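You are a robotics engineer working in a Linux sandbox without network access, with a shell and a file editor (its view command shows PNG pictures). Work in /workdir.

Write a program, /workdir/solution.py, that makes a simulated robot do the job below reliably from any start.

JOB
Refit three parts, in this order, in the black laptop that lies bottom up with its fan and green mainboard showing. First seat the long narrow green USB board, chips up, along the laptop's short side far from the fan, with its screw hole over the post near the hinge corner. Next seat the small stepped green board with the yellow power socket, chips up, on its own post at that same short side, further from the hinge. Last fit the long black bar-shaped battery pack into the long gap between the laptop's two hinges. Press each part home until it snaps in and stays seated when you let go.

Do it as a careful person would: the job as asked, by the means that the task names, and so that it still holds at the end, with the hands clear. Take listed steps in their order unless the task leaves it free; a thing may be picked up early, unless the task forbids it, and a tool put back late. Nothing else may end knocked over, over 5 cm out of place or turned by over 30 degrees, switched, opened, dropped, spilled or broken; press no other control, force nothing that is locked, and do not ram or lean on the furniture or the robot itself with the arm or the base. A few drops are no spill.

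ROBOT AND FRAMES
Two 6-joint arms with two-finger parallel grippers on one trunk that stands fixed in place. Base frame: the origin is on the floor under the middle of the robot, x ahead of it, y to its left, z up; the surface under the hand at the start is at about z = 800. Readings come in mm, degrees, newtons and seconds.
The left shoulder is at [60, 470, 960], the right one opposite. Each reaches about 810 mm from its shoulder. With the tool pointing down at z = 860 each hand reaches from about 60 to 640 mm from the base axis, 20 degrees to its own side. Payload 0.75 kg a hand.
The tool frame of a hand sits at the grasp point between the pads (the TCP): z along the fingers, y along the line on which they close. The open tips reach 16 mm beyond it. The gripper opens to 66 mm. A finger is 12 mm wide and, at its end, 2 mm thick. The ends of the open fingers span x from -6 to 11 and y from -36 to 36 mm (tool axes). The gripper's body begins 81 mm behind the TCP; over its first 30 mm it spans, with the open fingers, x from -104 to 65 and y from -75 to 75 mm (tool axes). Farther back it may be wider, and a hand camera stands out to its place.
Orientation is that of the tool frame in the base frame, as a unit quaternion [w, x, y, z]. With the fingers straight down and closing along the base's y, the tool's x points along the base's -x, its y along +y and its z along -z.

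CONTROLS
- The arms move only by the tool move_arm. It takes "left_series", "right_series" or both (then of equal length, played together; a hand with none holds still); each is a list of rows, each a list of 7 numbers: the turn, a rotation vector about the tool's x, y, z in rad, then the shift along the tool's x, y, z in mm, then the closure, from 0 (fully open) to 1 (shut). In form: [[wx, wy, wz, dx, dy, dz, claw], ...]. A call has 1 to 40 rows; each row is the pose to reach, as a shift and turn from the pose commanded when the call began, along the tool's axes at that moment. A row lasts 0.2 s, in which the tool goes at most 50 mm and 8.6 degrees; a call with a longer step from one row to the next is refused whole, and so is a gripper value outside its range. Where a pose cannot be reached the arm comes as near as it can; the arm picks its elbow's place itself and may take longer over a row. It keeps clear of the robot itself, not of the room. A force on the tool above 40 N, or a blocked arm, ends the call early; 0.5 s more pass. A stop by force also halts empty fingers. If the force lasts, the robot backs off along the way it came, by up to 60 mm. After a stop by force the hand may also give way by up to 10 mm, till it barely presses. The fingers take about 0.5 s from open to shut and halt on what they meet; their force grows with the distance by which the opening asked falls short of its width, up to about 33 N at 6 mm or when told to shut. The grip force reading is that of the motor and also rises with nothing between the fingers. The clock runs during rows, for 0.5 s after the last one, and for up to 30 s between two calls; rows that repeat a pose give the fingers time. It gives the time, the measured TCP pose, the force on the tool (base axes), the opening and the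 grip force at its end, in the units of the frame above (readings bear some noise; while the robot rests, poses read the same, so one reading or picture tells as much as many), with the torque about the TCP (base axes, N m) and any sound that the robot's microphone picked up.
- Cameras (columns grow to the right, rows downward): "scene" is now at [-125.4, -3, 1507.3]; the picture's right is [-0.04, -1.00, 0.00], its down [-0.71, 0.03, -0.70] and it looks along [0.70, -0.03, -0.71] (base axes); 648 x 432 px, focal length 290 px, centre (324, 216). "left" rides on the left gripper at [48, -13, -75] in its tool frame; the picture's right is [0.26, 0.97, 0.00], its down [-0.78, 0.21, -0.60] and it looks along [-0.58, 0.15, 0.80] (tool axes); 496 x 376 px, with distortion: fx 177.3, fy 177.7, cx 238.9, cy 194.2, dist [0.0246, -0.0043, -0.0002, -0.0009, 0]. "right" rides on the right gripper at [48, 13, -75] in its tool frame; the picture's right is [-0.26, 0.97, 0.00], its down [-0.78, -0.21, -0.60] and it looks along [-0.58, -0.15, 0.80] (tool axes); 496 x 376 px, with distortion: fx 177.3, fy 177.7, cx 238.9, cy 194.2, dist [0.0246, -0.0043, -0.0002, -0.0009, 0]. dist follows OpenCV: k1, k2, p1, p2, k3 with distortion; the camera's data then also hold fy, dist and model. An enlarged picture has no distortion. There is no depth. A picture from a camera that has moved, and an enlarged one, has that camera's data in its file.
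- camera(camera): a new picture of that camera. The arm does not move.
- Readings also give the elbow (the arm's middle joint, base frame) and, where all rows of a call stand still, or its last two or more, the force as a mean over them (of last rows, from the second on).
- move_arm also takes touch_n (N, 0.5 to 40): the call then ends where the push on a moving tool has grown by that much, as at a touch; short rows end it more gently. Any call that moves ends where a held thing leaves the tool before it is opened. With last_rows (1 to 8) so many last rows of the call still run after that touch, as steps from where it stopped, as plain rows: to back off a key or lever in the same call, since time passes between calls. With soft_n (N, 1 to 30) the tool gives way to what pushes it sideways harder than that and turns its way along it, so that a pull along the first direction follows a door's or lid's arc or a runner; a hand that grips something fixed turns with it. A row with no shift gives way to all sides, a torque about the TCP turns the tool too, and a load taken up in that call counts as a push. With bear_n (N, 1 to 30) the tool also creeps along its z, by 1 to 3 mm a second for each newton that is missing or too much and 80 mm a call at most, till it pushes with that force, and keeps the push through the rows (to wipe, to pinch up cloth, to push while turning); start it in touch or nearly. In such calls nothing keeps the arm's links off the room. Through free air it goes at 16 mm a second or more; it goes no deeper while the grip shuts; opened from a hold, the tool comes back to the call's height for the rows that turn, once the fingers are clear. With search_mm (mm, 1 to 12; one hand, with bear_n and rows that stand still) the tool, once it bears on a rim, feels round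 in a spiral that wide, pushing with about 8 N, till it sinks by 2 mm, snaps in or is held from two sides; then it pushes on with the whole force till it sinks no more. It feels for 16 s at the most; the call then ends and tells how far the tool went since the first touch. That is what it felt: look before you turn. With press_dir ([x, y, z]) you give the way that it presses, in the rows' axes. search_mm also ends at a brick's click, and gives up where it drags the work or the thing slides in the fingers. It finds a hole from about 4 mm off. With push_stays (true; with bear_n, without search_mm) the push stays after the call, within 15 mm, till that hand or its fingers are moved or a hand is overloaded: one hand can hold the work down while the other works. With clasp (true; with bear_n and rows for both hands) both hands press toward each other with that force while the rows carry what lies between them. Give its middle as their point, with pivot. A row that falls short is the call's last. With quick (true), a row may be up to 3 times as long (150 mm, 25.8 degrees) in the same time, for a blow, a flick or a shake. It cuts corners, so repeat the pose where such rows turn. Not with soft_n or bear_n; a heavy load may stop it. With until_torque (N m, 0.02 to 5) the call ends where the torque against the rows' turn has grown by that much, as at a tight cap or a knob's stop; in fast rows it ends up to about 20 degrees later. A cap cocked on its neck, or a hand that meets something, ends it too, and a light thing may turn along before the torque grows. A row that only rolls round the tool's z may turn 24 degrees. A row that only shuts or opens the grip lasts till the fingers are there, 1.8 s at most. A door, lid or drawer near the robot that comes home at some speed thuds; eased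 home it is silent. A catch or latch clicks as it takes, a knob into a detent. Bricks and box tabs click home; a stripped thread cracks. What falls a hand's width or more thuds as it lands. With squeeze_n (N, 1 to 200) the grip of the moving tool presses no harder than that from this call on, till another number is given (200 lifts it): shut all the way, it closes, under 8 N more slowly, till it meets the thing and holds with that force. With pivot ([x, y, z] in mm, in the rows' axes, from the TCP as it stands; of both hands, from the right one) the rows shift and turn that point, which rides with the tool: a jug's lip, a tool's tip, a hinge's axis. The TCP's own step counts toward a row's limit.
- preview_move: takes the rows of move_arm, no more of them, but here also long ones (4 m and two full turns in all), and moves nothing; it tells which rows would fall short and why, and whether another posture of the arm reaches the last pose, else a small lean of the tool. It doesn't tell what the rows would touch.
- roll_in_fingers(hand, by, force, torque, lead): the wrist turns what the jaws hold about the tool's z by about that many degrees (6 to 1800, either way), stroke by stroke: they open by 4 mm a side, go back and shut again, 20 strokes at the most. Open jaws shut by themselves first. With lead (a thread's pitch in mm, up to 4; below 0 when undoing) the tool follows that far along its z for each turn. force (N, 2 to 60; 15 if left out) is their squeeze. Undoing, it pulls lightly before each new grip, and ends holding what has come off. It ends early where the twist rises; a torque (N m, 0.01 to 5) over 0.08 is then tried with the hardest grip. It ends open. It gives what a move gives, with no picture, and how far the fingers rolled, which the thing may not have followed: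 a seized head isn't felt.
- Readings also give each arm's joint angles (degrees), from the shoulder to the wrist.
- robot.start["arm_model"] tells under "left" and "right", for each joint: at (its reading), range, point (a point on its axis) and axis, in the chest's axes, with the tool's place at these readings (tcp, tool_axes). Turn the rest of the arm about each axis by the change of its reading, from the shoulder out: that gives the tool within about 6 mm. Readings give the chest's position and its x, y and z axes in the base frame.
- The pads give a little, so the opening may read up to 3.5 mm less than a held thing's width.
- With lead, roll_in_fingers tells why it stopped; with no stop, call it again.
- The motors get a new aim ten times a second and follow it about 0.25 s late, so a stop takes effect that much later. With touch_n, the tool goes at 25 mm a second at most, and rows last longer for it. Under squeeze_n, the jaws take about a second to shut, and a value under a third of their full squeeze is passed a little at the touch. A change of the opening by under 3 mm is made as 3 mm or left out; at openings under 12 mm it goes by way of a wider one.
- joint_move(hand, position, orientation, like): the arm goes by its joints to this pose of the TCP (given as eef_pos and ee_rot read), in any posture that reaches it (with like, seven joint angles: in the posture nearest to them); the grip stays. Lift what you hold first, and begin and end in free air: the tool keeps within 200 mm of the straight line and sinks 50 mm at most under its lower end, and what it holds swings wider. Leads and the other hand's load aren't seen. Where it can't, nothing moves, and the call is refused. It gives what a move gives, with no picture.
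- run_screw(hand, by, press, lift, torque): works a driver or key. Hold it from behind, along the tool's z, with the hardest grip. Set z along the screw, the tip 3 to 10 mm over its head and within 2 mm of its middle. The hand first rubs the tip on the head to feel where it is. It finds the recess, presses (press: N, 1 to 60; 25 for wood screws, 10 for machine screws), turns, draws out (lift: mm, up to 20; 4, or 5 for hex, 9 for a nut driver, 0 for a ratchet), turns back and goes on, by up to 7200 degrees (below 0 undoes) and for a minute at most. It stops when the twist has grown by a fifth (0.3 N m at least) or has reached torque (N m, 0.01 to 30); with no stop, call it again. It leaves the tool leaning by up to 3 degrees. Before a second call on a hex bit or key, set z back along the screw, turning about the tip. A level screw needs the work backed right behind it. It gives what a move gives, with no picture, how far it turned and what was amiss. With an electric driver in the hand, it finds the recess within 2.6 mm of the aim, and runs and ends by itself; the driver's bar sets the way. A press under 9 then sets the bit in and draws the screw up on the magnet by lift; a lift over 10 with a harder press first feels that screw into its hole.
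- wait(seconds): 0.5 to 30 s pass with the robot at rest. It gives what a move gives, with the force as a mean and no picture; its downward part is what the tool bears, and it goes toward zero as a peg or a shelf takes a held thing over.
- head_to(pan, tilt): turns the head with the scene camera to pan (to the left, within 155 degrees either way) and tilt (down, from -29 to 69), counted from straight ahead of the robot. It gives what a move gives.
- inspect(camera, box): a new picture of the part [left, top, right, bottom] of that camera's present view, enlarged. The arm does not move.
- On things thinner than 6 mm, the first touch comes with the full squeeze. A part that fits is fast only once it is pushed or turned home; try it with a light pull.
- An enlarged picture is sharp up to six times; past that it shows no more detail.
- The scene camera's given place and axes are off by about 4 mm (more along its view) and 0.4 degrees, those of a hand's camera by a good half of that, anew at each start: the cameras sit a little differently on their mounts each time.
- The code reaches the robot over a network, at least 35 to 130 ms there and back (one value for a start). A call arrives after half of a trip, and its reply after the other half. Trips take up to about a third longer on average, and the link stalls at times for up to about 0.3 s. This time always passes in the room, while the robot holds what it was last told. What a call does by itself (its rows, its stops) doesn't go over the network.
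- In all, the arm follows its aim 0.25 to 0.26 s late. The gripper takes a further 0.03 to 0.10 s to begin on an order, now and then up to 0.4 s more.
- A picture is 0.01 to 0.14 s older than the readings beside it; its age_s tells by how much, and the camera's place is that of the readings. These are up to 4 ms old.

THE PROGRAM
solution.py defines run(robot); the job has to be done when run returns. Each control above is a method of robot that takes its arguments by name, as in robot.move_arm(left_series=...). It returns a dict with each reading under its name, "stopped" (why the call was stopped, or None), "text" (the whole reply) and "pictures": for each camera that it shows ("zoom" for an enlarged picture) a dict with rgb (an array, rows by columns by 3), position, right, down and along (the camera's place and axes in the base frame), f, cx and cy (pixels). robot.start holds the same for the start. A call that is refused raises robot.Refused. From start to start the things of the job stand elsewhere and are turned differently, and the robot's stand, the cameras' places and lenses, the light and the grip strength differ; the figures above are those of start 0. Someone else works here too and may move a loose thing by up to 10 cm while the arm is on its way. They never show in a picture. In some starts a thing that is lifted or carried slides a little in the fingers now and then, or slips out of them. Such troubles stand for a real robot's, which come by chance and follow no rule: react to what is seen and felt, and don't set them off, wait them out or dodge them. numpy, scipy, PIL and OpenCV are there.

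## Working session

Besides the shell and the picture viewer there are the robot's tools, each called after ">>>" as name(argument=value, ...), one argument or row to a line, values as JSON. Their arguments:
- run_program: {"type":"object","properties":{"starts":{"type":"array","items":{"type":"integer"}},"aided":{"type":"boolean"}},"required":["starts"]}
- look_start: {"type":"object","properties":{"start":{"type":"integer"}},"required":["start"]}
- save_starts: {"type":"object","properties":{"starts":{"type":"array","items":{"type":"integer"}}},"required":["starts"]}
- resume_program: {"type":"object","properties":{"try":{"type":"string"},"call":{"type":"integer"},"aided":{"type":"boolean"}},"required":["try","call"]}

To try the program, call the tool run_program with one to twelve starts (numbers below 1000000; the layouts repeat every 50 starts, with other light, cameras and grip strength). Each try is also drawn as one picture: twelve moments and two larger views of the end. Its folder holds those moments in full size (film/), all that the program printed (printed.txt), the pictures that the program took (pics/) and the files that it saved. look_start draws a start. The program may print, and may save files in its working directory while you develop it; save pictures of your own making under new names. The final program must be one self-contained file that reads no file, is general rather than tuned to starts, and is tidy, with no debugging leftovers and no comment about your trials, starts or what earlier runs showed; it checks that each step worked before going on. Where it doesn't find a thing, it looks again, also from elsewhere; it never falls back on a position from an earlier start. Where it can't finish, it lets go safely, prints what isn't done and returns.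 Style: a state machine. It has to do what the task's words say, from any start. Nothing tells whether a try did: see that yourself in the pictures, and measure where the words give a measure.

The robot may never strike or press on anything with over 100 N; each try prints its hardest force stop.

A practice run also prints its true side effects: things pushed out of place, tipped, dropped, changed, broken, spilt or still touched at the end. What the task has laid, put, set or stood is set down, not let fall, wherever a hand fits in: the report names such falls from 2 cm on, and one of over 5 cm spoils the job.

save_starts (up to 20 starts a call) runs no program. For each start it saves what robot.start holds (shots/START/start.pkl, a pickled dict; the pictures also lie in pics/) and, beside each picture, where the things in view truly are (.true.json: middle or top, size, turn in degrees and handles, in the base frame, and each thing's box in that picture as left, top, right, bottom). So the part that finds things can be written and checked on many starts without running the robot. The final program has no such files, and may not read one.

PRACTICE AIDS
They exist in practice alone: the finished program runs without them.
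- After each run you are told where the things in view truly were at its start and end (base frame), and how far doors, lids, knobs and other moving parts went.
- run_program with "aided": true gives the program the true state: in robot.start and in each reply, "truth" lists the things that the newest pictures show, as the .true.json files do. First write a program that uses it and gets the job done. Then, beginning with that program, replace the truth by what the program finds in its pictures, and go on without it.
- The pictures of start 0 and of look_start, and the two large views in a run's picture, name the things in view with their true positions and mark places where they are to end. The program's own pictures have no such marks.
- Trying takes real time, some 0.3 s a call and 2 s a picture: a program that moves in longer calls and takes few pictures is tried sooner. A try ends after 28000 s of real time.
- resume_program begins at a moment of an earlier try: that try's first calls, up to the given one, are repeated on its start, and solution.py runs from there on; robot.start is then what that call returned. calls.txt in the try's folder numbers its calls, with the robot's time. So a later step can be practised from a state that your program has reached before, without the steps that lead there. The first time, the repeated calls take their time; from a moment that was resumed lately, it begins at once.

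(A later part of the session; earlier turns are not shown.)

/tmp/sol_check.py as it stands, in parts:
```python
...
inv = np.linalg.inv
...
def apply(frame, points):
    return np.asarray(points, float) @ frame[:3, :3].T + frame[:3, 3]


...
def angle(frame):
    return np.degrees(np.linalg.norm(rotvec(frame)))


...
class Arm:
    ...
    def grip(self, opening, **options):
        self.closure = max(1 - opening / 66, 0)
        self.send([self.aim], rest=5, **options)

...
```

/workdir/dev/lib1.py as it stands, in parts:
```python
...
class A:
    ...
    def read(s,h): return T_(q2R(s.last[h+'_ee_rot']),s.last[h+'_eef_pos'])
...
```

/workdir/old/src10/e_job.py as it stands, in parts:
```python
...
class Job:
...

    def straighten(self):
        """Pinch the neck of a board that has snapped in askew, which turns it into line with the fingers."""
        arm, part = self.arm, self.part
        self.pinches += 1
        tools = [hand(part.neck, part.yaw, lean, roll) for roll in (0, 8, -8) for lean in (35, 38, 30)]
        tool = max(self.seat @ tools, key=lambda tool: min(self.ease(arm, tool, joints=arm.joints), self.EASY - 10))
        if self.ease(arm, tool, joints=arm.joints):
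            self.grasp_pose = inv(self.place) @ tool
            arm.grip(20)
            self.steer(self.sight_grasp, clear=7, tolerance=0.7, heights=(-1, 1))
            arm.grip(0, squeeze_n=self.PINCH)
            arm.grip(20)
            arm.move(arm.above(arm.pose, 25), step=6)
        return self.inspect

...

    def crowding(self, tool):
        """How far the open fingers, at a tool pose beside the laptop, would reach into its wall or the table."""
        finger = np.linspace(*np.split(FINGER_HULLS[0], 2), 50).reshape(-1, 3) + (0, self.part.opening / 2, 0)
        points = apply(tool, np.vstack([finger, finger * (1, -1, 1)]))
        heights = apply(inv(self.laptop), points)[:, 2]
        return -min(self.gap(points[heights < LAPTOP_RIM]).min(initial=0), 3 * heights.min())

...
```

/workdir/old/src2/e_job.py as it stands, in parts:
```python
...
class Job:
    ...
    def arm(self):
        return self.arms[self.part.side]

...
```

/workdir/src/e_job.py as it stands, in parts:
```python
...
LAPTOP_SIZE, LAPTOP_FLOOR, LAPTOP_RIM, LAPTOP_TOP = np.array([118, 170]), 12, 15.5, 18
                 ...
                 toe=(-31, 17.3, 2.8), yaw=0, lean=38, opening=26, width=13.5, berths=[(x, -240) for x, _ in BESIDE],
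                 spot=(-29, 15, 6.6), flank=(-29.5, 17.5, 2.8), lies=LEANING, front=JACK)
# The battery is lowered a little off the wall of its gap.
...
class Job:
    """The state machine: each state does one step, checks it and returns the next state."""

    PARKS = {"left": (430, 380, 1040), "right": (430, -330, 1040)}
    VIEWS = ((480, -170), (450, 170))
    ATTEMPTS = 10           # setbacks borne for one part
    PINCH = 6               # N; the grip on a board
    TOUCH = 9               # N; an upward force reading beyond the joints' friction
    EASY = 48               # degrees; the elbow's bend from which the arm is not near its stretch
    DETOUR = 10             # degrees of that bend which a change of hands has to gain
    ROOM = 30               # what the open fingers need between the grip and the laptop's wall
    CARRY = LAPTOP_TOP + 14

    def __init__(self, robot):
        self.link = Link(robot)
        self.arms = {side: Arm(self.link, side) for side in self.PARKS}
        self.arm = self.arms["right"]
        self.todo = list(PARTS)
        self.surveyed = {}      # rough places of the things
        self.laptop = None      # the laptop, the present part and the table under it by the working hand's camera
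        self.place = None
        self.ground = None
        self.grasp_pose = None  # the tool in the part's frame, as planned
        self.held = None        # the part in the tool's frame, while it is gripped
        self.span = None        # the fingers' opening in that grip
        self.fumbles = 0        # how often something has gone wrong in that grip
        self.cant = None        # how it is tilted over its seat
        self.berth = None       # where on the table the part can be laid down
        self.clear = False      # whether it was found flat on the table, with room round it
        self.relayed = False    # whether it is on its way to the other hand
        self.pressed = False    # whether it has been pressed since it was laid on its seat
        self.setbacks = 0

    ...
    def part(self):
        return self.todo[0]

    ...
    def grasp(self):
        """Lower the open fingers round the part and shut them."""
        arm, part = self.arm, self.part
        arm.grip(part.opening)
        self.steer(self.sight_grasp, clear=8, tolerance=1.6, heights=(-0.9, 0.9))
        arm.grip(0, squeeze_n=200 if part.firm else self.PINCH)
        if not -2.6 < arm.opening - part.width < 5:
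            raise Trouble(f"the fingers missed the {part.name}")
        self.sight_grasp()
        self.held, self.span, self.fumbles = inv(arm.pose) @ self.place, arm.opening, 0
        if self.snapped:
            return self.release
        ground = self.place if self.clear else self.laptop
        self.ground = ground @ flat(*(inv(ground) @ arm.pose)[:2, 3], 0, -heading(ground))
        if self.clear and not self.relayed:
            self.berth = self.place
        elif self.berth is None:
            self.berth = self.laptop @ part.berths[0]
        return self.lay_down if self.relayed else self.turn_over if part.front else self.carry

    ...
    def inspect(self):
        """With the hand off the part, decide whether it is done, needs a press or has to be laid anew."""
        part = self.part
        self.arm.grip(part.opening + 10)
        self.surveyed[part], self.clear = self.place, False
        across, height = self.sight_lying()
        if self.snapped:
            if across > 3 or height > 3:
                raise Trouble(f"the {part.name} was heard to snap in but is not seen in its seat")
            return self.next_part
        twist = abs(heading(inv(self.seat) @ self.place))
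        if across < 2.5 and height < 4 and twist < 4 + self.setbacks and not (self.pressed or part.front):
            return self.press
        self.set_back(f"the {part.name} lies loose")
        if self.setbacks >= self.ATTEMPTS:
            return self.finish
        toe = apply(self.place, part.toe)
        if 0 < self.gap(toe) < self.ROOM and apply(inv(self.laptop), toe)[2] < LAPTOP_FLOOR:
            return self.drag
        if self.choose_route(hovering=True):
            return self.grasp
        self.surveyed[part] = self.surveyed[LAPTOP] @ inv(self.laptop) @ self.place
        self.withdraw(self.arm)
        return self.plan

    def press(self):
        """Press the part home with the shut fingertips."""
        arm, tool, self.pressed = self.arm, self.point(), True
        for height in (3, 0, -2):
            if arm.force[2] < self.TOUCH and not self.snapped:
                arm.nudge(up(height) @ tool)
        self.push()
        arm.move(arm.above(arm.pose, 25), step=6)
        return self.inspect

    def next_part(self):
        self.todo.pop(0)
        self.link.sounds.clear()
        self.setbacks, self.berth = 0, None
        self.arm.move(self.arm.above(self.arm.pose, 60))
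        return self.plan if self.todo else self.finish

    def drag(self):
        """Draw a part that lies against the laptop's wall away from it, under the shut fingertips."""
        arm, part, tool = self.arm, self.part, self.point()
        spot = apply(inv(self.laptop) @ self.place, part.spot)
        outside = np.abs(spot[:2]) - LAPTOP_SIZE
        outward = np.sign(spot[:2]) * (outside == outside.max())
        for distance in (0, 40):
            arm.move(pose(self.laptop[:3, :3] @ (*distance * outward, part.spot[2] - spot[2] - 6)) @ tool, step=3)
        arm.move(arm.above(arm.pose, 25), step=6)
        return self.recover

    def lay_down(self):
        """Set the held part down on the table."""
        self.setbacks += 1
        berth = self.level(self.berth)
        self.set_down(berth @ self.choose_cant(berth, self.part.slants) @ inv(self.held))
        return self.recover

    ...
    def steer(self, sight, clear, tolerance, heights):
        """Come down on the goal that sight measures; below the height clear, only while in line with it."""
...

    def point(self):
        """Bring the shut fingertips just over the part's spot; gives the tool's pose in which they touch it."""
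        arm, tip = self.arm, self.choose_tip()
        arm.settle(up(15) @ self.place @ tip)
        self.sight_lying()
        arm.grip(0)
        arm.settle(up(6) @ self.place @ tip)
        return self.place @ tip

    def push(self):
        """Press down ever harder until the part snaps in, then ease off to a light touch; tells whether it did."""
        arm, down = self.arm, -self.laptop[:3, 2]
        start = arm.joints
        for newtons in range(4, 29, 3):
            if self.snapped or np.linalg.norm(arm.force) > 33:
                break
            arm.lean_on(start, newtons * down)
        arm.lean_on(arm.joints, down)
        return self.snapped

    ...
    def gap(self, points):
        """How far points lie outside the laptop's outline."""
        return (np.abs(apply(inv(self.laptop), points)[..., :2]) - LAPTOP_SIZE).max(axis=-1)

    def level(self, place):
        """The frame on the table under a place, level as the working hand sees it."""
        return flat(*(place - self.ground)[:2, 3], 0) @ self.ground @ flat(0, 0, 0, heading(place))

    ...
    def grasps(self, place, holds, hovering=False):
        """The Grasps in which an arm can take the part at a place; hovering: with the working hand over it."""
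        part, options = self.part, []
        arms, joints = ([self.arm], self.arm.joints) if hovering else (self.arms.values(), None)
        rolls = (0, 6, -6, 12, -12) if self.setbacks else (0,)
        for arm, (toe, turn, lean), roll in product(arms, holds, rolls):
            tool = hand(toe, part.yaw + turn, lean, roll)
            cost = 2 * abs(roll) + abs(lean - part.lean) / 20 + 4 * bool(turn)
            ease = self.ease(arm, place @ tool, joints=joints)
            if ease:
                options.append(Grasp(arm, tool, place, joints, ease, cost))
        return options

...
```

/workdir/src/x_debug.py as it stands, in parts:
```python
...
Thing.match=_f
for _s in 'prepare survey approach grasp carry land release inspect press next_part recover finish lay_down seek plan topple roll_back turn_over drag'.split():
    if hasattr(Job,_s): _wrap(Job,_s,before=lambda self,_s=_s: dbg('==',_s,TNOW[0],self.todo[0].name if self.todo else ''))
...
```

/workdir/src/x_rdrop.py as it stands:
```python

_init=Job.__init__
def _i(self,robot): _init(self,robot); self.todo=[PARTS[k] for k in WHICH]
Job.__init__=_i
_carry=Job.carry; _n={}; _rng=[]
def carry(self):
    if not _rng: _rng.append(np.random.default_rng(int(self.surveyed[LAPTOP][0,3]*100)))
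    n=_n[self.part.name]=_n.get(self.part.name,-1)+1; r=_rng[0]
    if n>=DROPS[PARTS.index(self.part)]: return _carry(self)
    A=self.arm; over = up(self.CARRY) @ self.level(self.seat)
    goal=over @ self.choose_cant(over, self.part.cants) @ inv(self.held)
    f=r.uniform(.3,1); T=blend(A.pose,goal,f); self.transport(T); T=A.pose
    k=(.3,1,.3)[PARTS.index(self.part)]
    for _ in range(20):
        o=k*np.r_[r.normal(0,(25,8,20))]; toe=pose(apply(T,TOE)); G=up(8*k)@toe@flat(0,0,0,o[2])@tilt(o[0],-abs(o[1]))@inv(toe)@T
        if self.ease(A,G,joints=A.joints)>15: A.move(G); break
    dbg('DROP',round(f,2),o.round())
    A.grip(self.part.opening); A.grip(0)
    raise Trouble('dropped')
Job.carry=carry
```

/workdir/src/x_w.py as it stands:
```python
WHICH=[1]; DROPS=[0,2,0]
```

>>> run_program(
  starts=[2,5,6,7,8,9,10,11],
)

```text
start 2: the program ran to its end; ended at 1270 s after 649 calls; force stops 0; side effects: jack board tipped; picture: runs/078_start2/film.png
truly, at the start (base frame, mm): opened laptop middle [523.0, 130.0, 814.0], turned -93.0 degrees; laptop battery pack middle [333.0, 150.0, 809.0], turned -90.0 degrees; cooling fan middle [496.0, 243.0, 814.0], turned to -0.0 degrees (shut 0.0, open 360.0); usb board middle [460.0, -149.0, 803.0], turned -90.0 degrees; laptop lid middle [531.0, 130.0, 803.0], turned to -0.0 degrees (shut 0.0, open 135.0); clock battery middle [584.0, 291.0, 819.0], turned -93.0 degrees; power jack board middle [579.0, -142.0, 803.0], turned -90.0 degrees; wireless card middle [662.0, -298.0, 801.0], turned -78.0 degrees
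truly, at the end (base frame, mm): opened laptop middle [523.0, 130.0, 814.0], turned -93.0 degrees; cooling fan middle [496.0, 243.0, 814.0], turned to 0.0 degrees (shut 0.0, open 360.0); clock battery middle [584.0, 291.0, 819.0], turned -93.0 degrees; usb board middle [460.0, -149.0, 803.0], turned -90.0 degrees; clock battery lead middle [594.0, 263.0, 818.0]; clock battery plug middle [605.0, 250.0, 816.0], turned -93.0 degrees; wireless card middle [662.0, -298.0, 801.0], turned -78.0 degrees; laptop battery pack middle [333.0, 150.0, 809.0], turned -90.0 degrees; laptop lid middle [531.0, 130.0, 803.0], turned to -0.0 degrees (shut 0.0, open 135.0); power jack board middle [547.0, -11.0, 820.0], turned -73.0 degrees; black aerial plug middle [528.0, 83.0, 811.0], turned -69.0 degrees; grey aerial plug middle [536.0, 80.0, 811.0], turned -62.0 degrees; nylon spudger middle [607.0, 670.0, 802.0], turned -89.0 degrees; grey aerial lead middle [523.0, 29.0, 811.0]; black aerial lead middle [518.0, 31.0, 811.0]; dust brush middle [635.0, 675.0, 808.0], turned -86.0 degrees
truly, parts that move: cooling fan turns from 0 (shut) to 360 (open) degrees: -0 at the start, -0 to -0 on the way, 0 at the end; laptop lid turns from 0 (shut) to 135 (open) degrees: -0 at the start, -0 to -0 on the way, -0 at the end; right top drawer slides from 0 (shut) to 340 (open) mm: 0 at the start, 0 to 0 on the way, 0 at the end
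carry: dropped
seek: the power socket board is not in sight
seek: the power socket board is not in sight
seek: the power socket board is not in sight
seek: the power socket board is not in sight
seek: the power socket board is not in sight
seek: the power socket board is not in sight
seek: the power socket board is not in sight
seek: the power socket board is not in sight
seek: the power socket board is not in sight
Not done: power socket board

start 5: the program ran to its end; ended at 675 s after 376 calls; force stops 0; side effects: jack board tipped; picture: runs/078_start5/film.png
truly, at the start (base frame, mm): opened laptop middle [461.0, 73.0, 814.0], turned -101.0 degrees; laptop battery pack middle [283.0, 150.0, 809.0], turned -90.0 degrees; usb board middle [410.0, -149.0, 803.0], turned -90.0 degrees; cooling fan middle [449.0, 189.0, 814.0], turned to -0.0 degrees (shut 0.0, open 360.0); laptop lid middle [469.0, 71.0, 803.0], turned to -0.0 degrees (shut 0.0, open 135.0); power jack board middle [529.0, -142.0, 803.0], turned -90.0 degrees; clock battery middle [543.0, 224.0, 819.0], turned -101.0 degrees; wireless card middle [612.0, -298.0, 801.0], turned -78.0 degrees
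truly, at the end (base frame, mm): opened laptop middle [461.0, 73.0, 814.0], turned -101.0 degrees; clock battery middle [543.0, 224.0, 819.0], turned -101.0 degrees; cooling fan middle [449.0, 189.0, 814.0], turned to 0.0 degrees (shut 0.0, open 360.0); usb board middle [389.0, -140.0, 803.0], turned -93.0 degrees; wireless card middle [612.0, -298.0, 801.0], turned -78.0 degrees; clock battery lead middle [549.0, 195.0, 818.0]; power jack board middle [428.0, -93.0, 814.0], turned 145.0 degrees; clock battery plug middle [559.0, 181.0, 816.0], turned -101.0 degrees; laptop battery pack middle [283.0, 150.0, 809.0], turned -90.0 degrees; nylon spudger middle [557.0, 670.0, 802.0], turned -89.0 degrees; red tester screwdriver middle [751.0, -388.0, 811.0], turned -123.0 degrees; laptop lid middle [469.0, 71.0, 803.0], turned to -0.0 degrees (shut 0.0, open 135.0); dust brush middle [585.0, 675.0, 808.0], turned -86.0 degrees; bottom cover middle [794.0, 481.0, 843.0], turned -165.0 degrees; old laptop middle [781.0, 529.0, 823.0], turned -85.0 degrees; old laptop lid middle [780.0, 529.0, 804.0], turned to -0.0 degrees (shut 0.0, open 130.0)
truly, parts that move: cooling fan turns from 0 (shut) to 360 (open) degrees: -0 at the start, -0 to -0 on the way, 0 at the end; laptop lid turns from 0 (shut) to 135 (open) degrees: -0 at the start, -0 to -0 on the way, -0 at the end; old laptop lid turns from 0 (shut) to 130 (open) degrees: -0 at the start, -0 to -0 on the way, -0 at the end; right top drawer slides from 0 (shut) to 340 (open) mm: 0 at the start, 0 to 0 on the way, 0 at the end
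carry: dropped
the power socket board lies loose
the power socket board lies loose
the power socket board lies loose
the power socket board lies loose
the power socket board lies loose
the power socket board is upside down
carry: dropped
seek: the power socket board is not in sight
Not done: power socket board

start 6: the program ran to its end; ended at 476 s after 406 calls; force stops 0; side effects: none; picture: runs/078_start6/film.png
truly, at the start (base frame, mm): opened laptop middle [518.0, 128.0, 814.0], turned -78.0 degrees; laptop battery pack middle [333.0, 200.0, 809.0], turned -90.0 degrees; cooling fan middle [463.0, 230.0, 814.0], turned to -0.0 degrees (shut 0.0, open 360.0); laptop lid middle [526.0, 130.0, 803.0], turned to -0.0 degrees (shut 0.0, open 135.0); usb board middle [460.0, -99.0, 803.0], turned -90.0 degrees; clock battery middle [535.0, 299.0, 819.0], turned -78.0 degrees; power jack board middle [578.0, -92.0, 803.0], turned -90.0 degrees
truly, at the end (base frame, mm): opened laptop middle [518.0, 128.0, 814.0], turned -78.0 degrees; clock battery middle [535.0, 299.0, 819.0], turned -78.0 degrees; cooling fan middle [463.0, 230.0, 814.0], turned to -0.0 degrees (shut 0.0, open 360.0); laptop battery pack middle [333.0, 200.0, 809.0], turned -90.0 degrees; usb board middle [461.0, -88.0, 803.0], turned -78.0 degrees; wireless card middle [662.0, -248.0, 801.0], turned -78.0 degrees; laptop lid middle [526.0, 130.0, 803.0], turned to -0.0 degrees (shut 0.0, open 135.0); black aerial plug middle [535.0, 84.0, 811.0], turned -54.0 degrees; grey aerial plug middle [543.0, 83.0, 811.0], turned -47.0 degrees; power jack board middle [572.0, -18.0, 814.0], turned -78.0 degrees; black aerial lead middle [538.0, 31.0, 811.0]; grey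 aerial lead middle [544.0, 30.0, 811.0]; red tester screwdriver middle [800.0, -338.0, 811.0], turned -123.0 degrees
truly, parts that move: cooling fan turns from 0 (shut) to 360 (open) degrees: -0 at the start, -0 to -0 on the way, -0 at the end; laptop lid turns from 0 (shut) to 135 (open) degrees: -0 at the start, -0 to -0 on the way, -0 at the end; right top drawer slides from 0 (shut) to 340 (open) mm: 0 at the start, 0 to 0 on the way, 0 at the end; middle top drawer slides from 0 (shut) to 340 (open) mm: 0 at the start, 0 to 0 on the way, 0 at the end
carry: dropped
carry: dropped
the power socket board lies loose
the power socket board is upside down
grasp: the fingers missed the power socket board
grasp: the fingers missed the power socket board
All three parts are seated.

start 7: the program ran to its end; ended at 421 s after 394 calls; force stops 0; side effects: none; picture: runs/078_start7/film.png
truly, at the start (base frame, mm): opened laptop middle [513.0, 98.0, 814.0], turned -93.0 degrees; laptop battery pack middle [333.0, 150.0, 809.0], turned -90.0 degrees; usb board middle [460.0, -149.0, 803.0], turned -90.0 degrees; cooling fan middle [486.0, 211.0, 814.0], turned to -0.0 degrees (shut 0.0, open 360.0); laptop lid middle [522.0, 97.0, 803.0], turned to -0.0 degrees (shut 0.0, open 135.0); clock battery middle [574.0, 259.0, 819.0], turned -93.0 degrees; power jack board middle [578.0, -142.0, 803.0], turned -90.0 degrees
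truly, at the end (base frame, mm): opened laptop middle [513.0, 98.0, 814.0], turned -93.0 degrees; cooling fan middle [486.0, 211.0, 814.0], turned to 0.0 degrees (shut 0.0, open 360.0); clock battery middle [574.0, 259.0, 819.0], turned -93.0 degrees; usb board middle [460.0, -149.0, 803.0], turned -90.0 degrees; laptop battery pack middle [333.0, 150.0, 809.0], turned -90.0 degrees; wireless card middle [662.0, -298.0, 801.0], turned -78.0 degrees; power jack board middle [543.0, -49.0, 814.0], turned -70.0 degrees; laptop lid middle [522.0, 98.0, 803.0], turned to -0.0 degrees (shut 0.0, open 135.0); black aerial plug middle [518.0, 51.0, 811.0], turned -69.0 degrees; nylon spudger middle [607.0, 669.0, 802.0], turned -89.0 degrees; grey aerial lead middle [513.0, -3.0, 811.0]; black aerial lead middle [508.0, -1.0, 811.0]; grey aerial plug middle [526.0, 48.0, 811.0], turned -62.0 degrees; dust brush middle [635.0, 675.0, 808.0], turned -86.0 degrees; red tester screwdriver middle [800.0, -388.0, 811.0], turned -123.0 degrees
truly, parts that move: cooling fan turns from 0 (shut) to 360 (open) degrees: -0 at the start, -0 to -0 on the way, 0 at the end; laptop lid turns from 0 (shut) to 135 (open) degrees: -0 at the start, -0 to -0 on the way, -0 at the end; right top drawer slides from 0 (shut) to 340 (open) mm: 0 at the start, 0 to 0 on the way, 0 at the end
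carry: dropped
the power socket board lies loose
grasp: the fingers missed the power socket board
the power socket board lies loose
grasp: the hand does not come down where it should
the power socket board lies loose
grasp: the hand does not come down where it should
the power socket board lies loose
grasp: the hand does not come down where it should
the power socket board lies loose
Not done: power socket board

start 8: the program ran to its end; ended at 332 s after 217 calls; force stops 0; side effects: none; picture: runs/078_start8/film.png
truly, at the start (base frame, mm): opened laptop middle [574.0, 79.0, 814.0], turned -80.0 degrees; usb board middle [510.0, -199.0, 803.0], turned -90.0 degrees; laptop battery pack middle [383.0, 100.0, 809.0], turned -90.0 degrees; nylon spudger middle [657.0, 619.0, 802.0], turned -89.0 degrees; dust brush middle [685.0, 625.0, 808.0], turned -86.0 degrees; left top drawer middle [520.0, 601.0, 635.0], slid to 0.0 (shut 0.0, open 360.0); power jack board middle [628.0, -192.0, 803.0], turned -90.0 degrees; microfibre cloth middle [699.0, 822.0, 803.0], its own corners [[621.0, 898.0, 803.0], [624.0, 750.0, 803.0], [772.0, 749.0, 803.0], [769.0, 897.0, 803.0]], 100% lying open; laptop lid middle [582.0, 80.0, 803.0], turned to -0.0 degrees (shut 0.0, open 135.0)
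truly, at the end (base frame, mm): opened laptop middle [574.0, 79.0, 814.0], turned -80.0 degrees; usb board middle [510.0, -199.0, 803.0], turned -90.0 degrees; clock battery middle [597.0, 249.0, 819.0], turned -80.0 degrees; cooling fan middle [523.0, 183.0, 814.0], turned to -0.0 degrees (shut 0.0, open 360.0); laptop battery pack middle [383.0, 100.0, 809.0], turned -90.0 degrees; wireless card middle [712.0, -348.0, 801.0], turned -78.0 degrees; power jack board middle [623.0, -69.0, 814.0], turned -85.0 degrees; laptop lid middle [582.0, 80.0, 803.0], turned to -0.0 degrees (shut 0.0, open 135.0); nylon spudger middle [657.0, 619.0, 802.0], turned -89.0 degrees; black aerial lead middle [591.0, -19.0, 811.0]; grey aerial lead middle [597.0, -20.0, 811.0]; dust brush middle [685.0, 625.0, 808.0], turned -86.0 degrees; black aerial plug middle [590.0, 35.0, 811.0], turned -56.0 degrees; grey aerial plug middle [598.0, 33.0, 811.0], turned -49.0 degrees
truly, parts that move: left top drawer slides from 0 (shut) to 360 (open) mm: 0 at the start, 0 to 0 on the way, 0 at the end; laptop lid turns from 0 (shut) to 135 (open) degrees: -0 at the start, -0 to -0 on the way, -0 at the end; cooling fan turns from 0 (shut) to 360 (open) degrees: -0 at the start, -0 to -0 on the way, -0 at the end; right top drawer slides from 0 (shut) to 340 (open) mm: 0 at the start, 0 to 0 on the way, 0 at the end; middle top drawer slides from 0 (shut) to 340 (open) mm: 0 at the start, 0 to 0 on the way, 0 at the end
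carry: dropped
the power socket board lies loose
carry: dropped
All three parts are seated.

start 9: the program ran to its end; ended at 378 s after 259 calls; force stops 0; side effects: none; picture: runs/078_start9/film.png
truly, at the start (base frame, mm): opened laptop middle [569.0, 102.0, 814.0], turned -100.0 degrees; usb board middle [510.0, -149.0, 803.0], turned -90.0 degrees; laptop battery pack middle [383.0, 150.0, 809.0], turned -90.0 degrees; power jack board middle [628.0, -142.0, 803.0], turned -90.0 degrees; cooling fan middle [556.0, 217.0, 814.0], turned to -0.0 degrees (shut 0.0, open 360.0); laptop lid middle [577.0, 100.0, 803.0], turned to -0.0 degrees (shut 0.0, open 135.0)
truly, at the end (base frame, mm): opened laptop middle [571.0, 105.0, 814.0], turned -99.0 degrees; cooling fan middle [557.0, 220.0, 814.0], turned to -0.0 degrees (shut 0.0, open 360.0); usb board middle [510.0, -149.0, 803.0], turned -90.0 degrees; laptop battery pack middle [383.0, 150.0, 809.0], turned -90.0 degrees; clock battery middle [649.0, 258.0, 819.0], turned -99.0 degrees; power jack board middle [518.0, -67.0, 810.0], turned -114.0 degrees; wireless card middle [712.0, -298.0, 801.0], turned -78.0 degrees; laptop lid middle [579.0, 104.0, 803.0], turned to -0.0 degrees (shut 0.0, open 135.0); grey aerial lead middle [559.0, 3.0, 811.0]; black aerial lead middle [554.0, 6.0, 811.0]
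truly, parts that move: cooling fan turns from 0 (shut) to 360 (open) degrees: -0 at the start, -0 to -0 on the way, -0 at the end; laptop lid turns from 0 (shut) to 135 (open) degrees: -0 at the start, -0 to -0 on the way, -0 at the end; right top drawer slides from 0 (shut) to 340 (open) mm: 0 at the start, 0 to 0 on the way, 0 at the end
carry: dropped
the power socket board lies loose
carry: the right arm was stopped: stopped in row 7 (right hand): the held thing left the tool; the commanded pose is now the measured one
carry: the right arm was stopped: stopped in row 8 (right hand): the held thing left the tool; the commanded pose is now the measured one
the power socket board lies loose
drag: the hand has come down on something
the power socket board lies loose
the power socket board lies loose
drag: the hand has come down on something
Not done: power socket board

start 10: the program ran to its end; ended at 487 s after 287 calls; force stops 0; side effects: none; picture: runs/078_start10/film.png
truly, at the start (base frame, mm): opened laptop middle [520.0, 130.0, 814.0], turned -75.0 degrees; laptop battery pack middle [333.0, 200.0, 809.0], turned -90.0 degrees; cooling fan middle [459.0, 229.0, 814.0], turned to -0.0 degrees (shut 0.0, open 360.0); clock battery middle [528.0, 302.0, 819.0], turned -75.0 degrees; laptop lid middle [528.0, 132.0, 803.0], turned to -0.0 degrees (shut 0.0, open 135.0); usb board middle [460.0, -99.0, 803.0], turned -90.0 degrees; power jack board middle [579.0, -92.0, 803.0], turned -90.0 degrees
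truly, at the end (base frame, mm): opened laptop middle [520.0, 130.0, 814.0], turned -75.0 degrees; clock battery middle [528.0, 302.0, 819.0], turned -75.0 degrees; cooling fan middle [459.0, 229.0, 814.0], turned to -0.0 degrees (shut 0.0, open 360.0); laptop battery pack middle [333.0, 200.0, 809.0], turned -90.0 degrees; usb board middle [460.0, -99.0, 803.0], turned -90.0 degrees; wireless card middle [662.0, -248.0, 801.0], turned -78.0 degrees; laptop lid middle [528.0, 132.0, 803.0], turned to -0.0 degrees (shut 0.0, open 135.0); black aerial plug middle [539.0, 87.0, 811.0], turned -51.0 degrees; grey aerial plug middle [548.0, 86.0, 811.0], turned -44.0 degrees; power jack board middle [551.0, -13.0, 813.0], turned -71.0 degrees; red tester screwdriver middle [801.0, -338.0, 811.0], turned -123.0 degrees; black aerial lead middle [545.0, 34.0, 811.0]; grey aerial lead middle [551.0, 33.0, 811.0]; nylon spudger middle [607.0, 720.0, 802.0], turned -89.0 degrees
truly, parts that move: cooling fan turns from 0 (shut) to 360 (open) degrees: -0 at the start, -0 to -0 on the way, -0 at the end; laptop lid turns from 0 (shut) to 135 (open) degrees: -0 at the start, -0 to -0 on the way, -0 at the end; right top drawer slides from 0 (shut) to 340 (open) mm: 0 at the start, 0 to 0 on the way, 0 at the end; middle top drawer slides from 0 (shut) to 340 (open) mm: 0 at the start, 0 to 0 on the way, 0 at the end
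carry: dropped
the power socket board lies loose
the power socket board lies loose
the power socket board lies loose
the power socket board lies loose
the power socket board lies loose
the power socket board lies loose
the power socket board lies loose
carry: dropped
the power socket board lies loose
Not done: power socket board

start 11: the program ran to its end; ended at 288 s after 141 calls; force stops 2, the hardest at 40 N; side effects: none; picture: runs/078_start11/film.png
truly, at the start (base frame, mm): opened laptop middle [606.0, 41.0, 814.0], turned -70.0 degrees; usb board middle [510.0, -199.0, 803.0], turned -90.0 degrees; laptop battery pack middle [383.0, 100.0, 809.0], turned -90.0 degrees; power jack board middle [629.0, -192.0, 803.0], turned -90.0 degrees; cooling fan middle [537.0, 135.0, 814.0], turned to -0.0 degrees (shut 0.0, open 360.0); black aerial lead middle [639.0, -52.0, 811.0]; grey aerial lead middle [646.0, -52.0, 811.0]; laptop lid middle [614.0, 44.0, 803.0], turned to -0.0 degrees (shut 0.0, open 135.0); clock battery middle [599.0, 213.0, 819.0], turned -70.0 degrees; wireless card middle [712.0, -348.0, 801.0], turned -78.0 degrees
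truly, at the end (base frame, mm): opened laptop middle [606.0, 41.0, 814.0], turned -70.0 degrees; usb board middle [510.0, -199.0, 803.0], turned -90.0 degrees; clock battery middle [599.0, 213.0, 819.0], turned -70.0 degrees; cooling fan middle [537.0, 135.0, 814.0], turned to -0.0 degrees (shut 0.0, open 360.0); laptop battery pack middle [383.0, 100.0, 809.0], turned -90.0 degrees; wireless card middle [712.0, -348.0, 801.0], turned -78.0 degrees; nylon spudger middle [657.0, 620.0, 802.0], turned -89.0 degrees; power jack board middle [675.0, -86.0, 813.0], turned -17.0 degrees; dust brush middle [685.0, 625.0, 808.0], turned -86.0 degrees; black aerial lead middle [640.0, -52.0, 811.0]; grey aerial lead middle [646.0, -52.0, 811.0]; laptop lid middle [614.0, 44.0, 803.0], turned to -0.0 degrees (shut 0.0, open 135.0)
truly, parts that move: cooling fan turns from 0 (shut) to 360 (open) degrees: -0 at the start, -0 to -0 on the way, -0 at the end; laptop lid turns from 0 (shut) to 135 (open) degrees: -0 at the start, -0 to -0 on the way, -0 at the end; right top drawer slides from 0 (shut) to 340 (open) mm: 0 at the start, 0 to 0 on the way, 0 at the end
carry: dropped
the power socket board lies loose
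grasp: the right arm was stopped: stopped in row 3 (right hand): the force on the tool passed its limit at 40 N (the readings are from after the stop); the commanded pose is now the measured one
recover: the right arm was stopped: stopped in row 3 (right hand): the force on the tool passed its limit at 40 N (the readings are from after the stop); the commanded pose is now the measured one
the power socket board lies loose
the power socket board lies loose
lay_down: the right arm was stopped: stopped in row 4 (right hand): the held thing left the tool; the commanded pose is now the measured one
the power socket board lies loose
the power socket board lies loose
Not done: power socket board
```

```bash
cd /workdir && cat > lr <<'E'
#!/bin/bash
./lq "$@" | awk '/^[0-9]+ s /{if(p)next;p=1;print;next}{p=0;print}' | grep -v "^cant\|^== land\|^== release\|^== grasp\|lies loose\|^cal\|^== carry\|^== seek\|spot jack [0-9]* None\|^tip\|^== press\|^ !!" | sed 's/ F \[[^]]*\]//; s/ , / /g; s/(.., //; s/toe .*//' | cut -c1-100
E
chmod +x lr; for s in 5 7 10; do echo "#### $s"; ./lr 078 $s DROP; done
```

```text
#### 5
DROP 0.46 [1 -11 10]
>>> carry: dropped
spot jack 21 ('back', [478.88, -115.39, 800 -0 -0 -162.1])) 0.87
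plan right lean 0 True [50, 94]
24 s 0.86 0.93*4 [129.1 42.3 -0.5] [-0.4 5.8 -151.5] 
== drag 86.5 jack
26 s 0.84 0.93*4 [129.1 42.3 -0.8] [-0.9 7.7 -151.5] 
spot jack 30 ('back', [477.72, -119.39, 800 -0 -0 -161.25])) 0.85
plan right lean 0 True [51, 95]
33 s 0.85 0.93*4 [129.9 39.6 -0.7] [0.2 6 -150.6] 
== drag 140.9 jack
35 s 0.82 0.92*4 [129.9 39.5 -0.4] [-0.8 7.2 -150.7] 
spot jack 39 ('back', [478.6 -122.87, 800 -0 -0 -160.82])) 0.84
plan right lean 0 True [52, 94]
42 s 0.84 0.93*4 [130.7 36 -0.8] [0.2 5.9 -150.2] 
== drag 197.0 jack
44 s 0.84 0.92*4 [130.6 35.9 -0.4] [-0.8 6.9 -150.2] 
spot jack 48 ('back', [478.82, -126.86, 800 -0 -0 -159.69])) 0.85
plan right lean 0 True [53, 94]
51 s 0.84 0.93*4 [131.1 32 -0.7] [0.2 5.8 -149.1] 
== drag 251.4 jack
53 s 0.82 0.92*4 [131.2 31.9 -0.2] [-1.2 6.4 -149.1] 
spot jack 57 ('back', [477.49, -131.02, 800 -0 -0 -159.01])) 0.85
plan right lean 0 True [54, 95]
60 s 0.86 0.93*4 [131.7 28.9 -0.7] [-0 5.7 -148.4] 
== drag 304.6 jack
62 s 0.81 0.91*4 [131.9 28.8 0.1] [-1.4 6 -148.4] 
spot jack 66 ('back', [478.19, -134.57, 800 -0 -0 -158.55])) 0.84
plan right lean 0 True [55, 94]
grasp_pose [-0 0 0] bend 59
(7) 74 g 0.86 [0.5 -0.2 0] [-0 0.1 -0.1] 12.9
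== lay_down 380.3 jack
spot jack 78 ('back', [383.08, -144.8 800 0 0 -11.43])) 0.71*10
plan right lean 38 False [106, 109]
grasp_pose [-0 -38 -0] bend 105
(7) 86 g 0.90*4 [-5.1 -0.2 -0] [-1.6 -1.1 -0.6] 13.3
== turn_over 442.9 jack
>>> the jack is upside down
spot jack 93 [355.78, -114.22, 800 0 0 -5.83])) 0.88
plan right lean 30 False [108, 81]
grasp_pose [-0 -30 -0] bend 110
(7) 101 g 0.85 [-0.5 -0 -1] [-0.4 -0.2 -0.5] 20.1
DROP 0.71 [-22 -8 -6]
>>> carry: dropped
>>> seek: the jack is not in sight
== finish 672.1 jack
>>> Not done: jack
end 674.5
#### 7
DROP 0.95 [15 -9 -31]
>>> carry: dropped
spot jack 20 [551.07, -33.83, 812 0 0 18.21])) 0.87
plan right lean 35 False [75, 67]
23 s 0.77*10 0.94*4 [13.2 6.8 1] [-5 -4.5 21] 
grasp_pose [-0 -35 -0] bend 74
(17) 40 g 0.78*10 [1.6 -1.2 1.4] [-0.2 -0.2 -0.1] 31.1
>>> grasp: the fingers missed the jack
spot jack 44 [552.5 -33.94, 812 0 0 18.73])) 0.88
plan right lean 35 False [75, 67]
47 s 0.76*10 0.94*4 [13.3 6.7 0.7] [-6.2 -4.8 21.4] 
grasp_pose [-0 -35 -0] bend 74
(30) 77 g 0.77*10 [0.1 1.3 3.7] [0.4 0.1 0] 30.8
>>> grasp: the hand does not come down where it should
spot jack 81 [554.02, -33.61, 812 0 0 19.67])) 0.85
plan right lean 35 False [75, 67]
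84 s 0.78 0.93*4 [13.9 7.8 0.4] [-5.8 -5.2 22.4] 
grasp_pose [-0 -35 -0] bend 74
(30) 114 g 0.78*10 [-0.3 -0.2 3.6] [0.2 -0.4 -0.1] 31.1
>>> grasp: the hand does not come down where it should
spot jack 118 [552.05, -31.14, 812 0 0 20.1])) 0.88
plan right lean 35 False [75, 67]
121 s 0.78*10 0.93*4 [14.2 8.5 0.1] [-4.7 -4.8 23] 
grasp_pose [-0 -35 -0] bend 75
(30) 151 g 0.77*10 [0.6 0.4 3.5] [-0.3 0.2 -0.2] 31.1
>>> grasp: the hand does not come down where it should
spot jack 155 [553.32, -31.59, 812 0 0 20.51])) 0.87
plan right lean 35 False [75, 67]
158 s 0.79 0.93*4 [14.4 8.8 0.2] [-4.8 -4.6 23.3] 
== finish 410.2 jack
>>> Not done: jack
end 420.8
#### 10
DROP 0.41 [9 -7 2]
>>> carry: dropped
spot jack 18 [581.56, -29.85, 800 0 0 4.87])) 0.85
plan right lean 35 False [59, 54]
21 s 0.80 0.95*4 [-7.9 -30.2 -10] [0.4 0 -10.3] 
== drag 77.6 jack
23 s 0.84 0.95 [-7.8 -30.3 -10] [-0.1 -0 -10.2] 
spot jack 27 [581.32, -25.66, 800 0 0 11])) 0.86
plan right lean 35 False [62, 52]
30 s 0.80 0.94*4 [-7.2 -31.9 -10.4] [1.1 -0.4 -4.1] 
== drag 130.7 jack
32 s 0.81 0.95 [-7.2 -32.1 -10.2] [0.6 -0.3 -4.2] 
spot jack 36 [581.25, -30.59, 800 0 0 11.1])) 0.88
plan right lean 35 False [63, 53]
39 s 0.82 0.95*4 [-7.6 -34.9 -10.4] [0.1 -0.5 -4.1] 
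== drag 182.6 jack
41 s 0.82 0.95 [-7.6 -35.1 -10.1] [-0.1 -0.3 -4.1] 
spot jack 45 [583.15, -35.75, 800 0 0 10.46])) 0.88
plan right lean 35 False [64, 54]
48 s 0.84 0.94*4 [-6.9 -38.2 -10.5] [-0.2 -0.6 -4.8] 
== drag 229.5 jack
50 s 0.85 0.95 [-7 -38.3 -10.1] [-0.3 -0.4 -4.8] 
spot jack 54 [581.36, -32.53, 800 0 0 12.41])) 0.88
plan right lean 35 False [65, 52]
57 s 0.83 0.95*4 [-8.6 -39.2 -10.6] [0 -0.7 -2.9] 
== drag 277.0 jack
59 s 0.83 0.95 [-8.7 -39.3 -10.2] [-0.3 -0.4 -2.8] 
spot jack 63 [582.09, -38.07, 800 0 0 10.92])) 0.88
plan right lean 35 False [65, 53]
66 s 0.84 0.94*4 [-8.7 -42.4 -10.4] [0.2 -0.6 -4.2] 
== drag 324.9 jack
68 s 0.83 0.95 [-8.7 -42.6 -10.2] [-0.3 -0.4 -4.3] 
spot jack 72 [581.85, -41.48, 800 0 0 10.76])) 0.89
plan right lean 35 False [66, 54]
75 s 0.83 0.94*4 [-9.7 -43.4 -10.2] [-0.1 -0.6 -4.4] 
== drag 372.6 jack
77 s 0.83 0.94 [-9.8 -43.5 -10.2] [-0.5 -0.5 -4.4] 
spot jack 81 [582.48, -40.04, 800 0 0 10.9])) 0.88
plan right lean 35 False [66, 52]
grasp_pose [-0 -35 -0] bend 63
(7) 89 g 0.82 [-0.6 -0 -1.8] [0.8 0.4 0.7] 20.3
DROP 0.99 [-6 1 4]
>>> carry: dropped
spot jack 93 [544.66, 7.02, 812 0 0 19.44])) 0.85
plan right lean 35 False [66, 53]
96 s 0.80 0.94*4 [-30.4 8.1 -0.1] [-2.1 -1.3 4.3] 
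== finish 476.3 jack
>>> Not done: jack
end 486.7
```

```bash
cd /workdir && for s in 6 9 11; do echo "#### $s"; ./lr 078 $s DROP | cut -c1-90; done
```

```text
#### 6
DROP 0.36 [19 1 -5]
>>> carry: dropped
spot jack 18 [599.37, -49.86, 800 0 0 25.06])) 0.87
plan right lean 35 False [69, 57]
grasp_pose [-0 -35 -0] bend 66
(6) 25 g 0.78*10 [-0.8 -0.2 -0.1] [0.2 0.3 -0.1] 20.2
DROP 0.3 [0 4 -5]
>>> carry: dropped
spot jack 32 ('back', [613.46, -26.37, 812.21, -24.86, 2.05, 39.28])) 0.79*7
plan right lean 41 False [36, 66]
35 s 0.81 0.93*4 [104 66.5 13.2] [-26.1 4.6 28.2] 
grasp_pose [-0 -41 -0] bend 24
(22) 57 g 0.80 [-2.4 -0.3 0.3] [-1.4 -1.7 -1.7] 13.3
== turn_over 176.2 jack
>>> the jack is upside down
spot jack 64 [457.79, -124.18, 800 0 0 -0.28])) 0.89
plan right lean 35 False [88, 57]
grasp_pose [-0 -35 -0] bend 97
(26) 91 g 0.76*10 [0.5 -0.2 2.7] [-0.1 0.1 -0.1] 28.8
>>> grasp: the fingers missed the jack
spot jack 95 [454.83, -121.57, 800 0 0 -1.31])) 0.88
plan right lean 35 False [91, 57]
grasp_pose [-0 -35 -0] bend 100
(23) 119 g 0.77*10 [-0.1 0.3 2.7] [0 0.4 0] 28.3
>>> grasp: the fingers missed the jack
spot jack 123 [456.32, -123.83, 800 0 0 -1.95])) 0.90
plan right lean 35 False [92, 57]
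grasp_pose [-0 -35 -0] bend 100
(27) 151 g 0.70*10 [-0.5 0 -2.6] [1.1 0.1 0.3] 20.3
152 s 0.74*10 0.93*4 [-7.9 -5.8 15.4] [-4.7 1.5 -0.8] 
161 s 0.81 0.93 [-0.2 -0.2 1] [-0.3 -1.8 0.2] 
163 s 0.81 0.95 [-0.1 -0.2 1.2] [-0.3 -2.1 0.2] 
165 s 0.77*10 0.94 [-0 0 -0.1] [-0.6 -0.4 0.3] 
== next_part 463.9 jack
== finish 465.7 
>>> All three parts are seated.
end 476.0
#### 9
DROP 0.84 [6 -15 -30]
>>> carry: dropped
spot jack 19 [624.37, -67.06, 812 0 0 -30.19])) 0.83
plan right lean 35 True [60, 57]
22 s 0.86 0.95*4 [30.1 -1.8 -0] [-0.6 1.8 -20.3] 
grasp_pose [27 -27 87] bend 58
(22) 44 g 0.85 [0 0.7 1.1] [0.3 -0.2 -0.2] 18.4
== lay_down 128.0 jack
spot jack 48 [444.05, -99.36, 800 0 0 -8.6])) 0.89
plan right lean 35 False [97, 50]
grasp_pose [-0 -35 -0] bend 94
(7) 56 g 0.84 [-0.2 -0.1 0.2] [-1.6 0.2 -0.2] 20.1
>>> carry: the right arm was stopped: stopped in row 7 (right hand): the held thing left t
spot jack 60 [451.11, -78.32, 800 0 0 25.48])) 0.89
plan right lean 35 False [46, 48]
grasp_pose [-0 -35 -0] bend 60
(7) 68 g 0.88 [-0.1 -0.1 0.2] [1 0.4 1] 20.1
>>> carry: the right arm was stopped: stopped in row 8 (right hand): the held thing left t
spot jack 72 [546.85, -71.51, 805.42, 24.64, -6.36, -5.75])) 0.84*13
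plan right lean 35 False [46, 51]
75 s 0.86 0.93*4 [-45.8 -25.9 -2.7] [27 -1.7 3.5] 
== drag 265.4 jack
77 s 0.87*4 0.95*4 [-45.8 -25.6 -2.9] [29.5 -1.2 3.7] 
>>> drag: the hand has come down on something
spot jack 81 [556.23, -68.98, 805.68, 33.62, -4.55, -10.04])) 0.85*24
plan right lean 38 False [43, 50]
84 s 0.82 0.93*4 [-45 -23.2 -2.2] [34.4 -0.2 -0.7] 
== drag 304.9 jack
86 s 0.87*4 0.94*4 [-45 -23 -2.7] [35.6 -0.4 -0.8] 
spot jack 90 [545.78, -74.75, 804.73, 24.06, -7.6 -20.84])) 0.83*16
plan right lean 35 False [81, 50]
93 s 0.87 0.94*4 [-49.1 -25.7 -3] [27.4 -3.4 -11.2] 
== drag 351.5 jack
95 s 0.88*4 0.95*4 [-49.1 -25.5 -3.4] [30.8 -2.9 -11] 
>>> drag: the hand has come down on something
== finish 375.1 jack
>>> Not done: jack
end 377.5
#### 11
DROP 0.99 [-6 -14 4]
>>> carry: dropped
spot jack 16 [678.24, -74.35, 812 0 0 69.68])) 0.83
plan right lean 42 True [36, 42]
19 s 0.77*10 0.95*4 [-2.2 10.7 -0.6] [0.8 1.4 50.1] 
grasp_pose [-11 -41 4] bend 31
(1) 20 g 0.77*10 [-11 -1.1 53.5] [-3.7 0.5 -2.6] 29.1
>>> grasp: the right arm was stopped: stopped in row 3 (right hand): the force on the tool
>>> recover: the right arm was stopped: stopped in row 3 (right hand): the force on the to
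spot jack 24 [678.25, -74.35, 812 0 0 69.6])) 0.82
plan right lean 42 True [37, 42]
27 s 0.78 0.95*4 [-2.2 10.9 -0.8] [1 1.5 50.1] 
plan right lean 42 True [31, 42]
30 s 0.80 0.95*4 [-2.1 10.9 -1] [0.9 1 50.2] 
grasp_pose [-11 -41 4] bend 31
(11) 41 g 0.79 [-0.3 -0.3 0.2] [1.7 0.6 -1.6] 20.1
== lay_down 202.5 jack
>>> lay_down: the right arm was stopped: stopped in row 4 (right hand): the held thing lef
spot jack 45 [671.34, -75.16, 812 0 0 72.66])) 0.83
plan right lean 42 True [37, 45]
48 s 0.76*10 0.95*4 [-2.5 11.2 -0.5] [0.9 1.7 52.8] 
plan right lean 42 True [32, 45]
51 s 0.79 0.95*4 [-2.5 11.3 -0.6] [1.3 2.1 52.8] 
== finish 279.1 jack
>>> Not done: jack
end 288.2
```

```bash
cd /workdir && python3 - <<'E'
p='src/e_job.py'; s=open(p).read(); o=open('old/src10/e_job.py').read()
def rep(old,new):
    global s
    assert s.count(old)==1,(s.count(old),old); s=s.replace(old,new)
def cut(t,a,b): return t[t.index(a):t.index(b)]
rep(cut(s,'    def drag(self)','    def lay_down('),'')
rep(cut(s,'    def point(self)','    def push('),'')
rep(cut(s,'    def press(self)','    def next_part('),cut(o,'    def press(self)','    def straighten('))
rep('    def level(self',cut(o,'    def crowding(self','    def level(self')+'    def level(self')
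rep('''        toe = apply(self.place, part.toe)
        if 0 < self.gap(toe) < self.ROOM and apply(inv(self.laptop), toe)[2] < LAPTOP_FLOOR:
            return self.drag
''','')
rep('''                 spot=(-29, 15, 6.6), flank''','''                 flank''')
rep('''        rolls = (0, 6, -6, 12, -12) if self.setbacks else (0,)
''','''        beside = 0 < self.gap(apply(place, part.toe)) < self.ROOM
        rolls = (0, 6, -6, 12, -12) if self.setbacks else (0,)
''')
rep('''            cost = 2 * abs(roll) + abs(lean - part.lean) / 20 + 4 * bool(turn)
''','''            cost = 2 * abs(roll) + abs(lean - part.lean) / 20 + 4 * bool(turn)
            cost += 8 * self.crowding(place @ tool) if beside else 0
            cost += 15 * sum(angle(inv(tool) @ tried) < 45 for tried in self.tried if place is self.place)
''')
rep('''        arm.grip(part.opening)
        self.steer(self.sight_grasp, clear=8''','''        self.tried.append(self.grasp_pose)
        arm.grip(part.opening)
        self.steer(self.sight_grasp, clear=8''')
rep('''        self.held, self.span, self.fumbles = inv(arm.pose) @ self.place, arm.opening, 0
''','''        self.held, self.span, self.fumbles, self.tried = inv(arm.pose) @ self.place, arm.opening, 0, []
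''')
rep('''        self.held = None        # the part in''','''        self.tried = []         # such poses that have not led to a grip
        self.held = None        # the part in''')
rep('''ATTEMPTS = 10 ''','''ATTEMPTS = 20 ''')
rep('''twist < 4 + self.setbacks and''','''twist < 4 + self.setbacks / 4 and''')
open(p,'w').write(s)
E
sed -i 's/turn_over drag/turn_over/' src/x_debug.py; awk 'length>120{print FILENAME": "FNR}' src/[a-e]_*.py
# keep the USB board out of the way of the jack-only tests: do it first
echo "WHICH=[0,1]; DROPS=[0,2,0]" > src/x_w.py; sed -i 's/r.normal(0,(25,8,20))/r.normal(0,(15,8,20))/' src/x_rdrop.py; ./mk src/x_debug.py src/x_w.py src/x_rdrop.py
```

```text
(no output)
```

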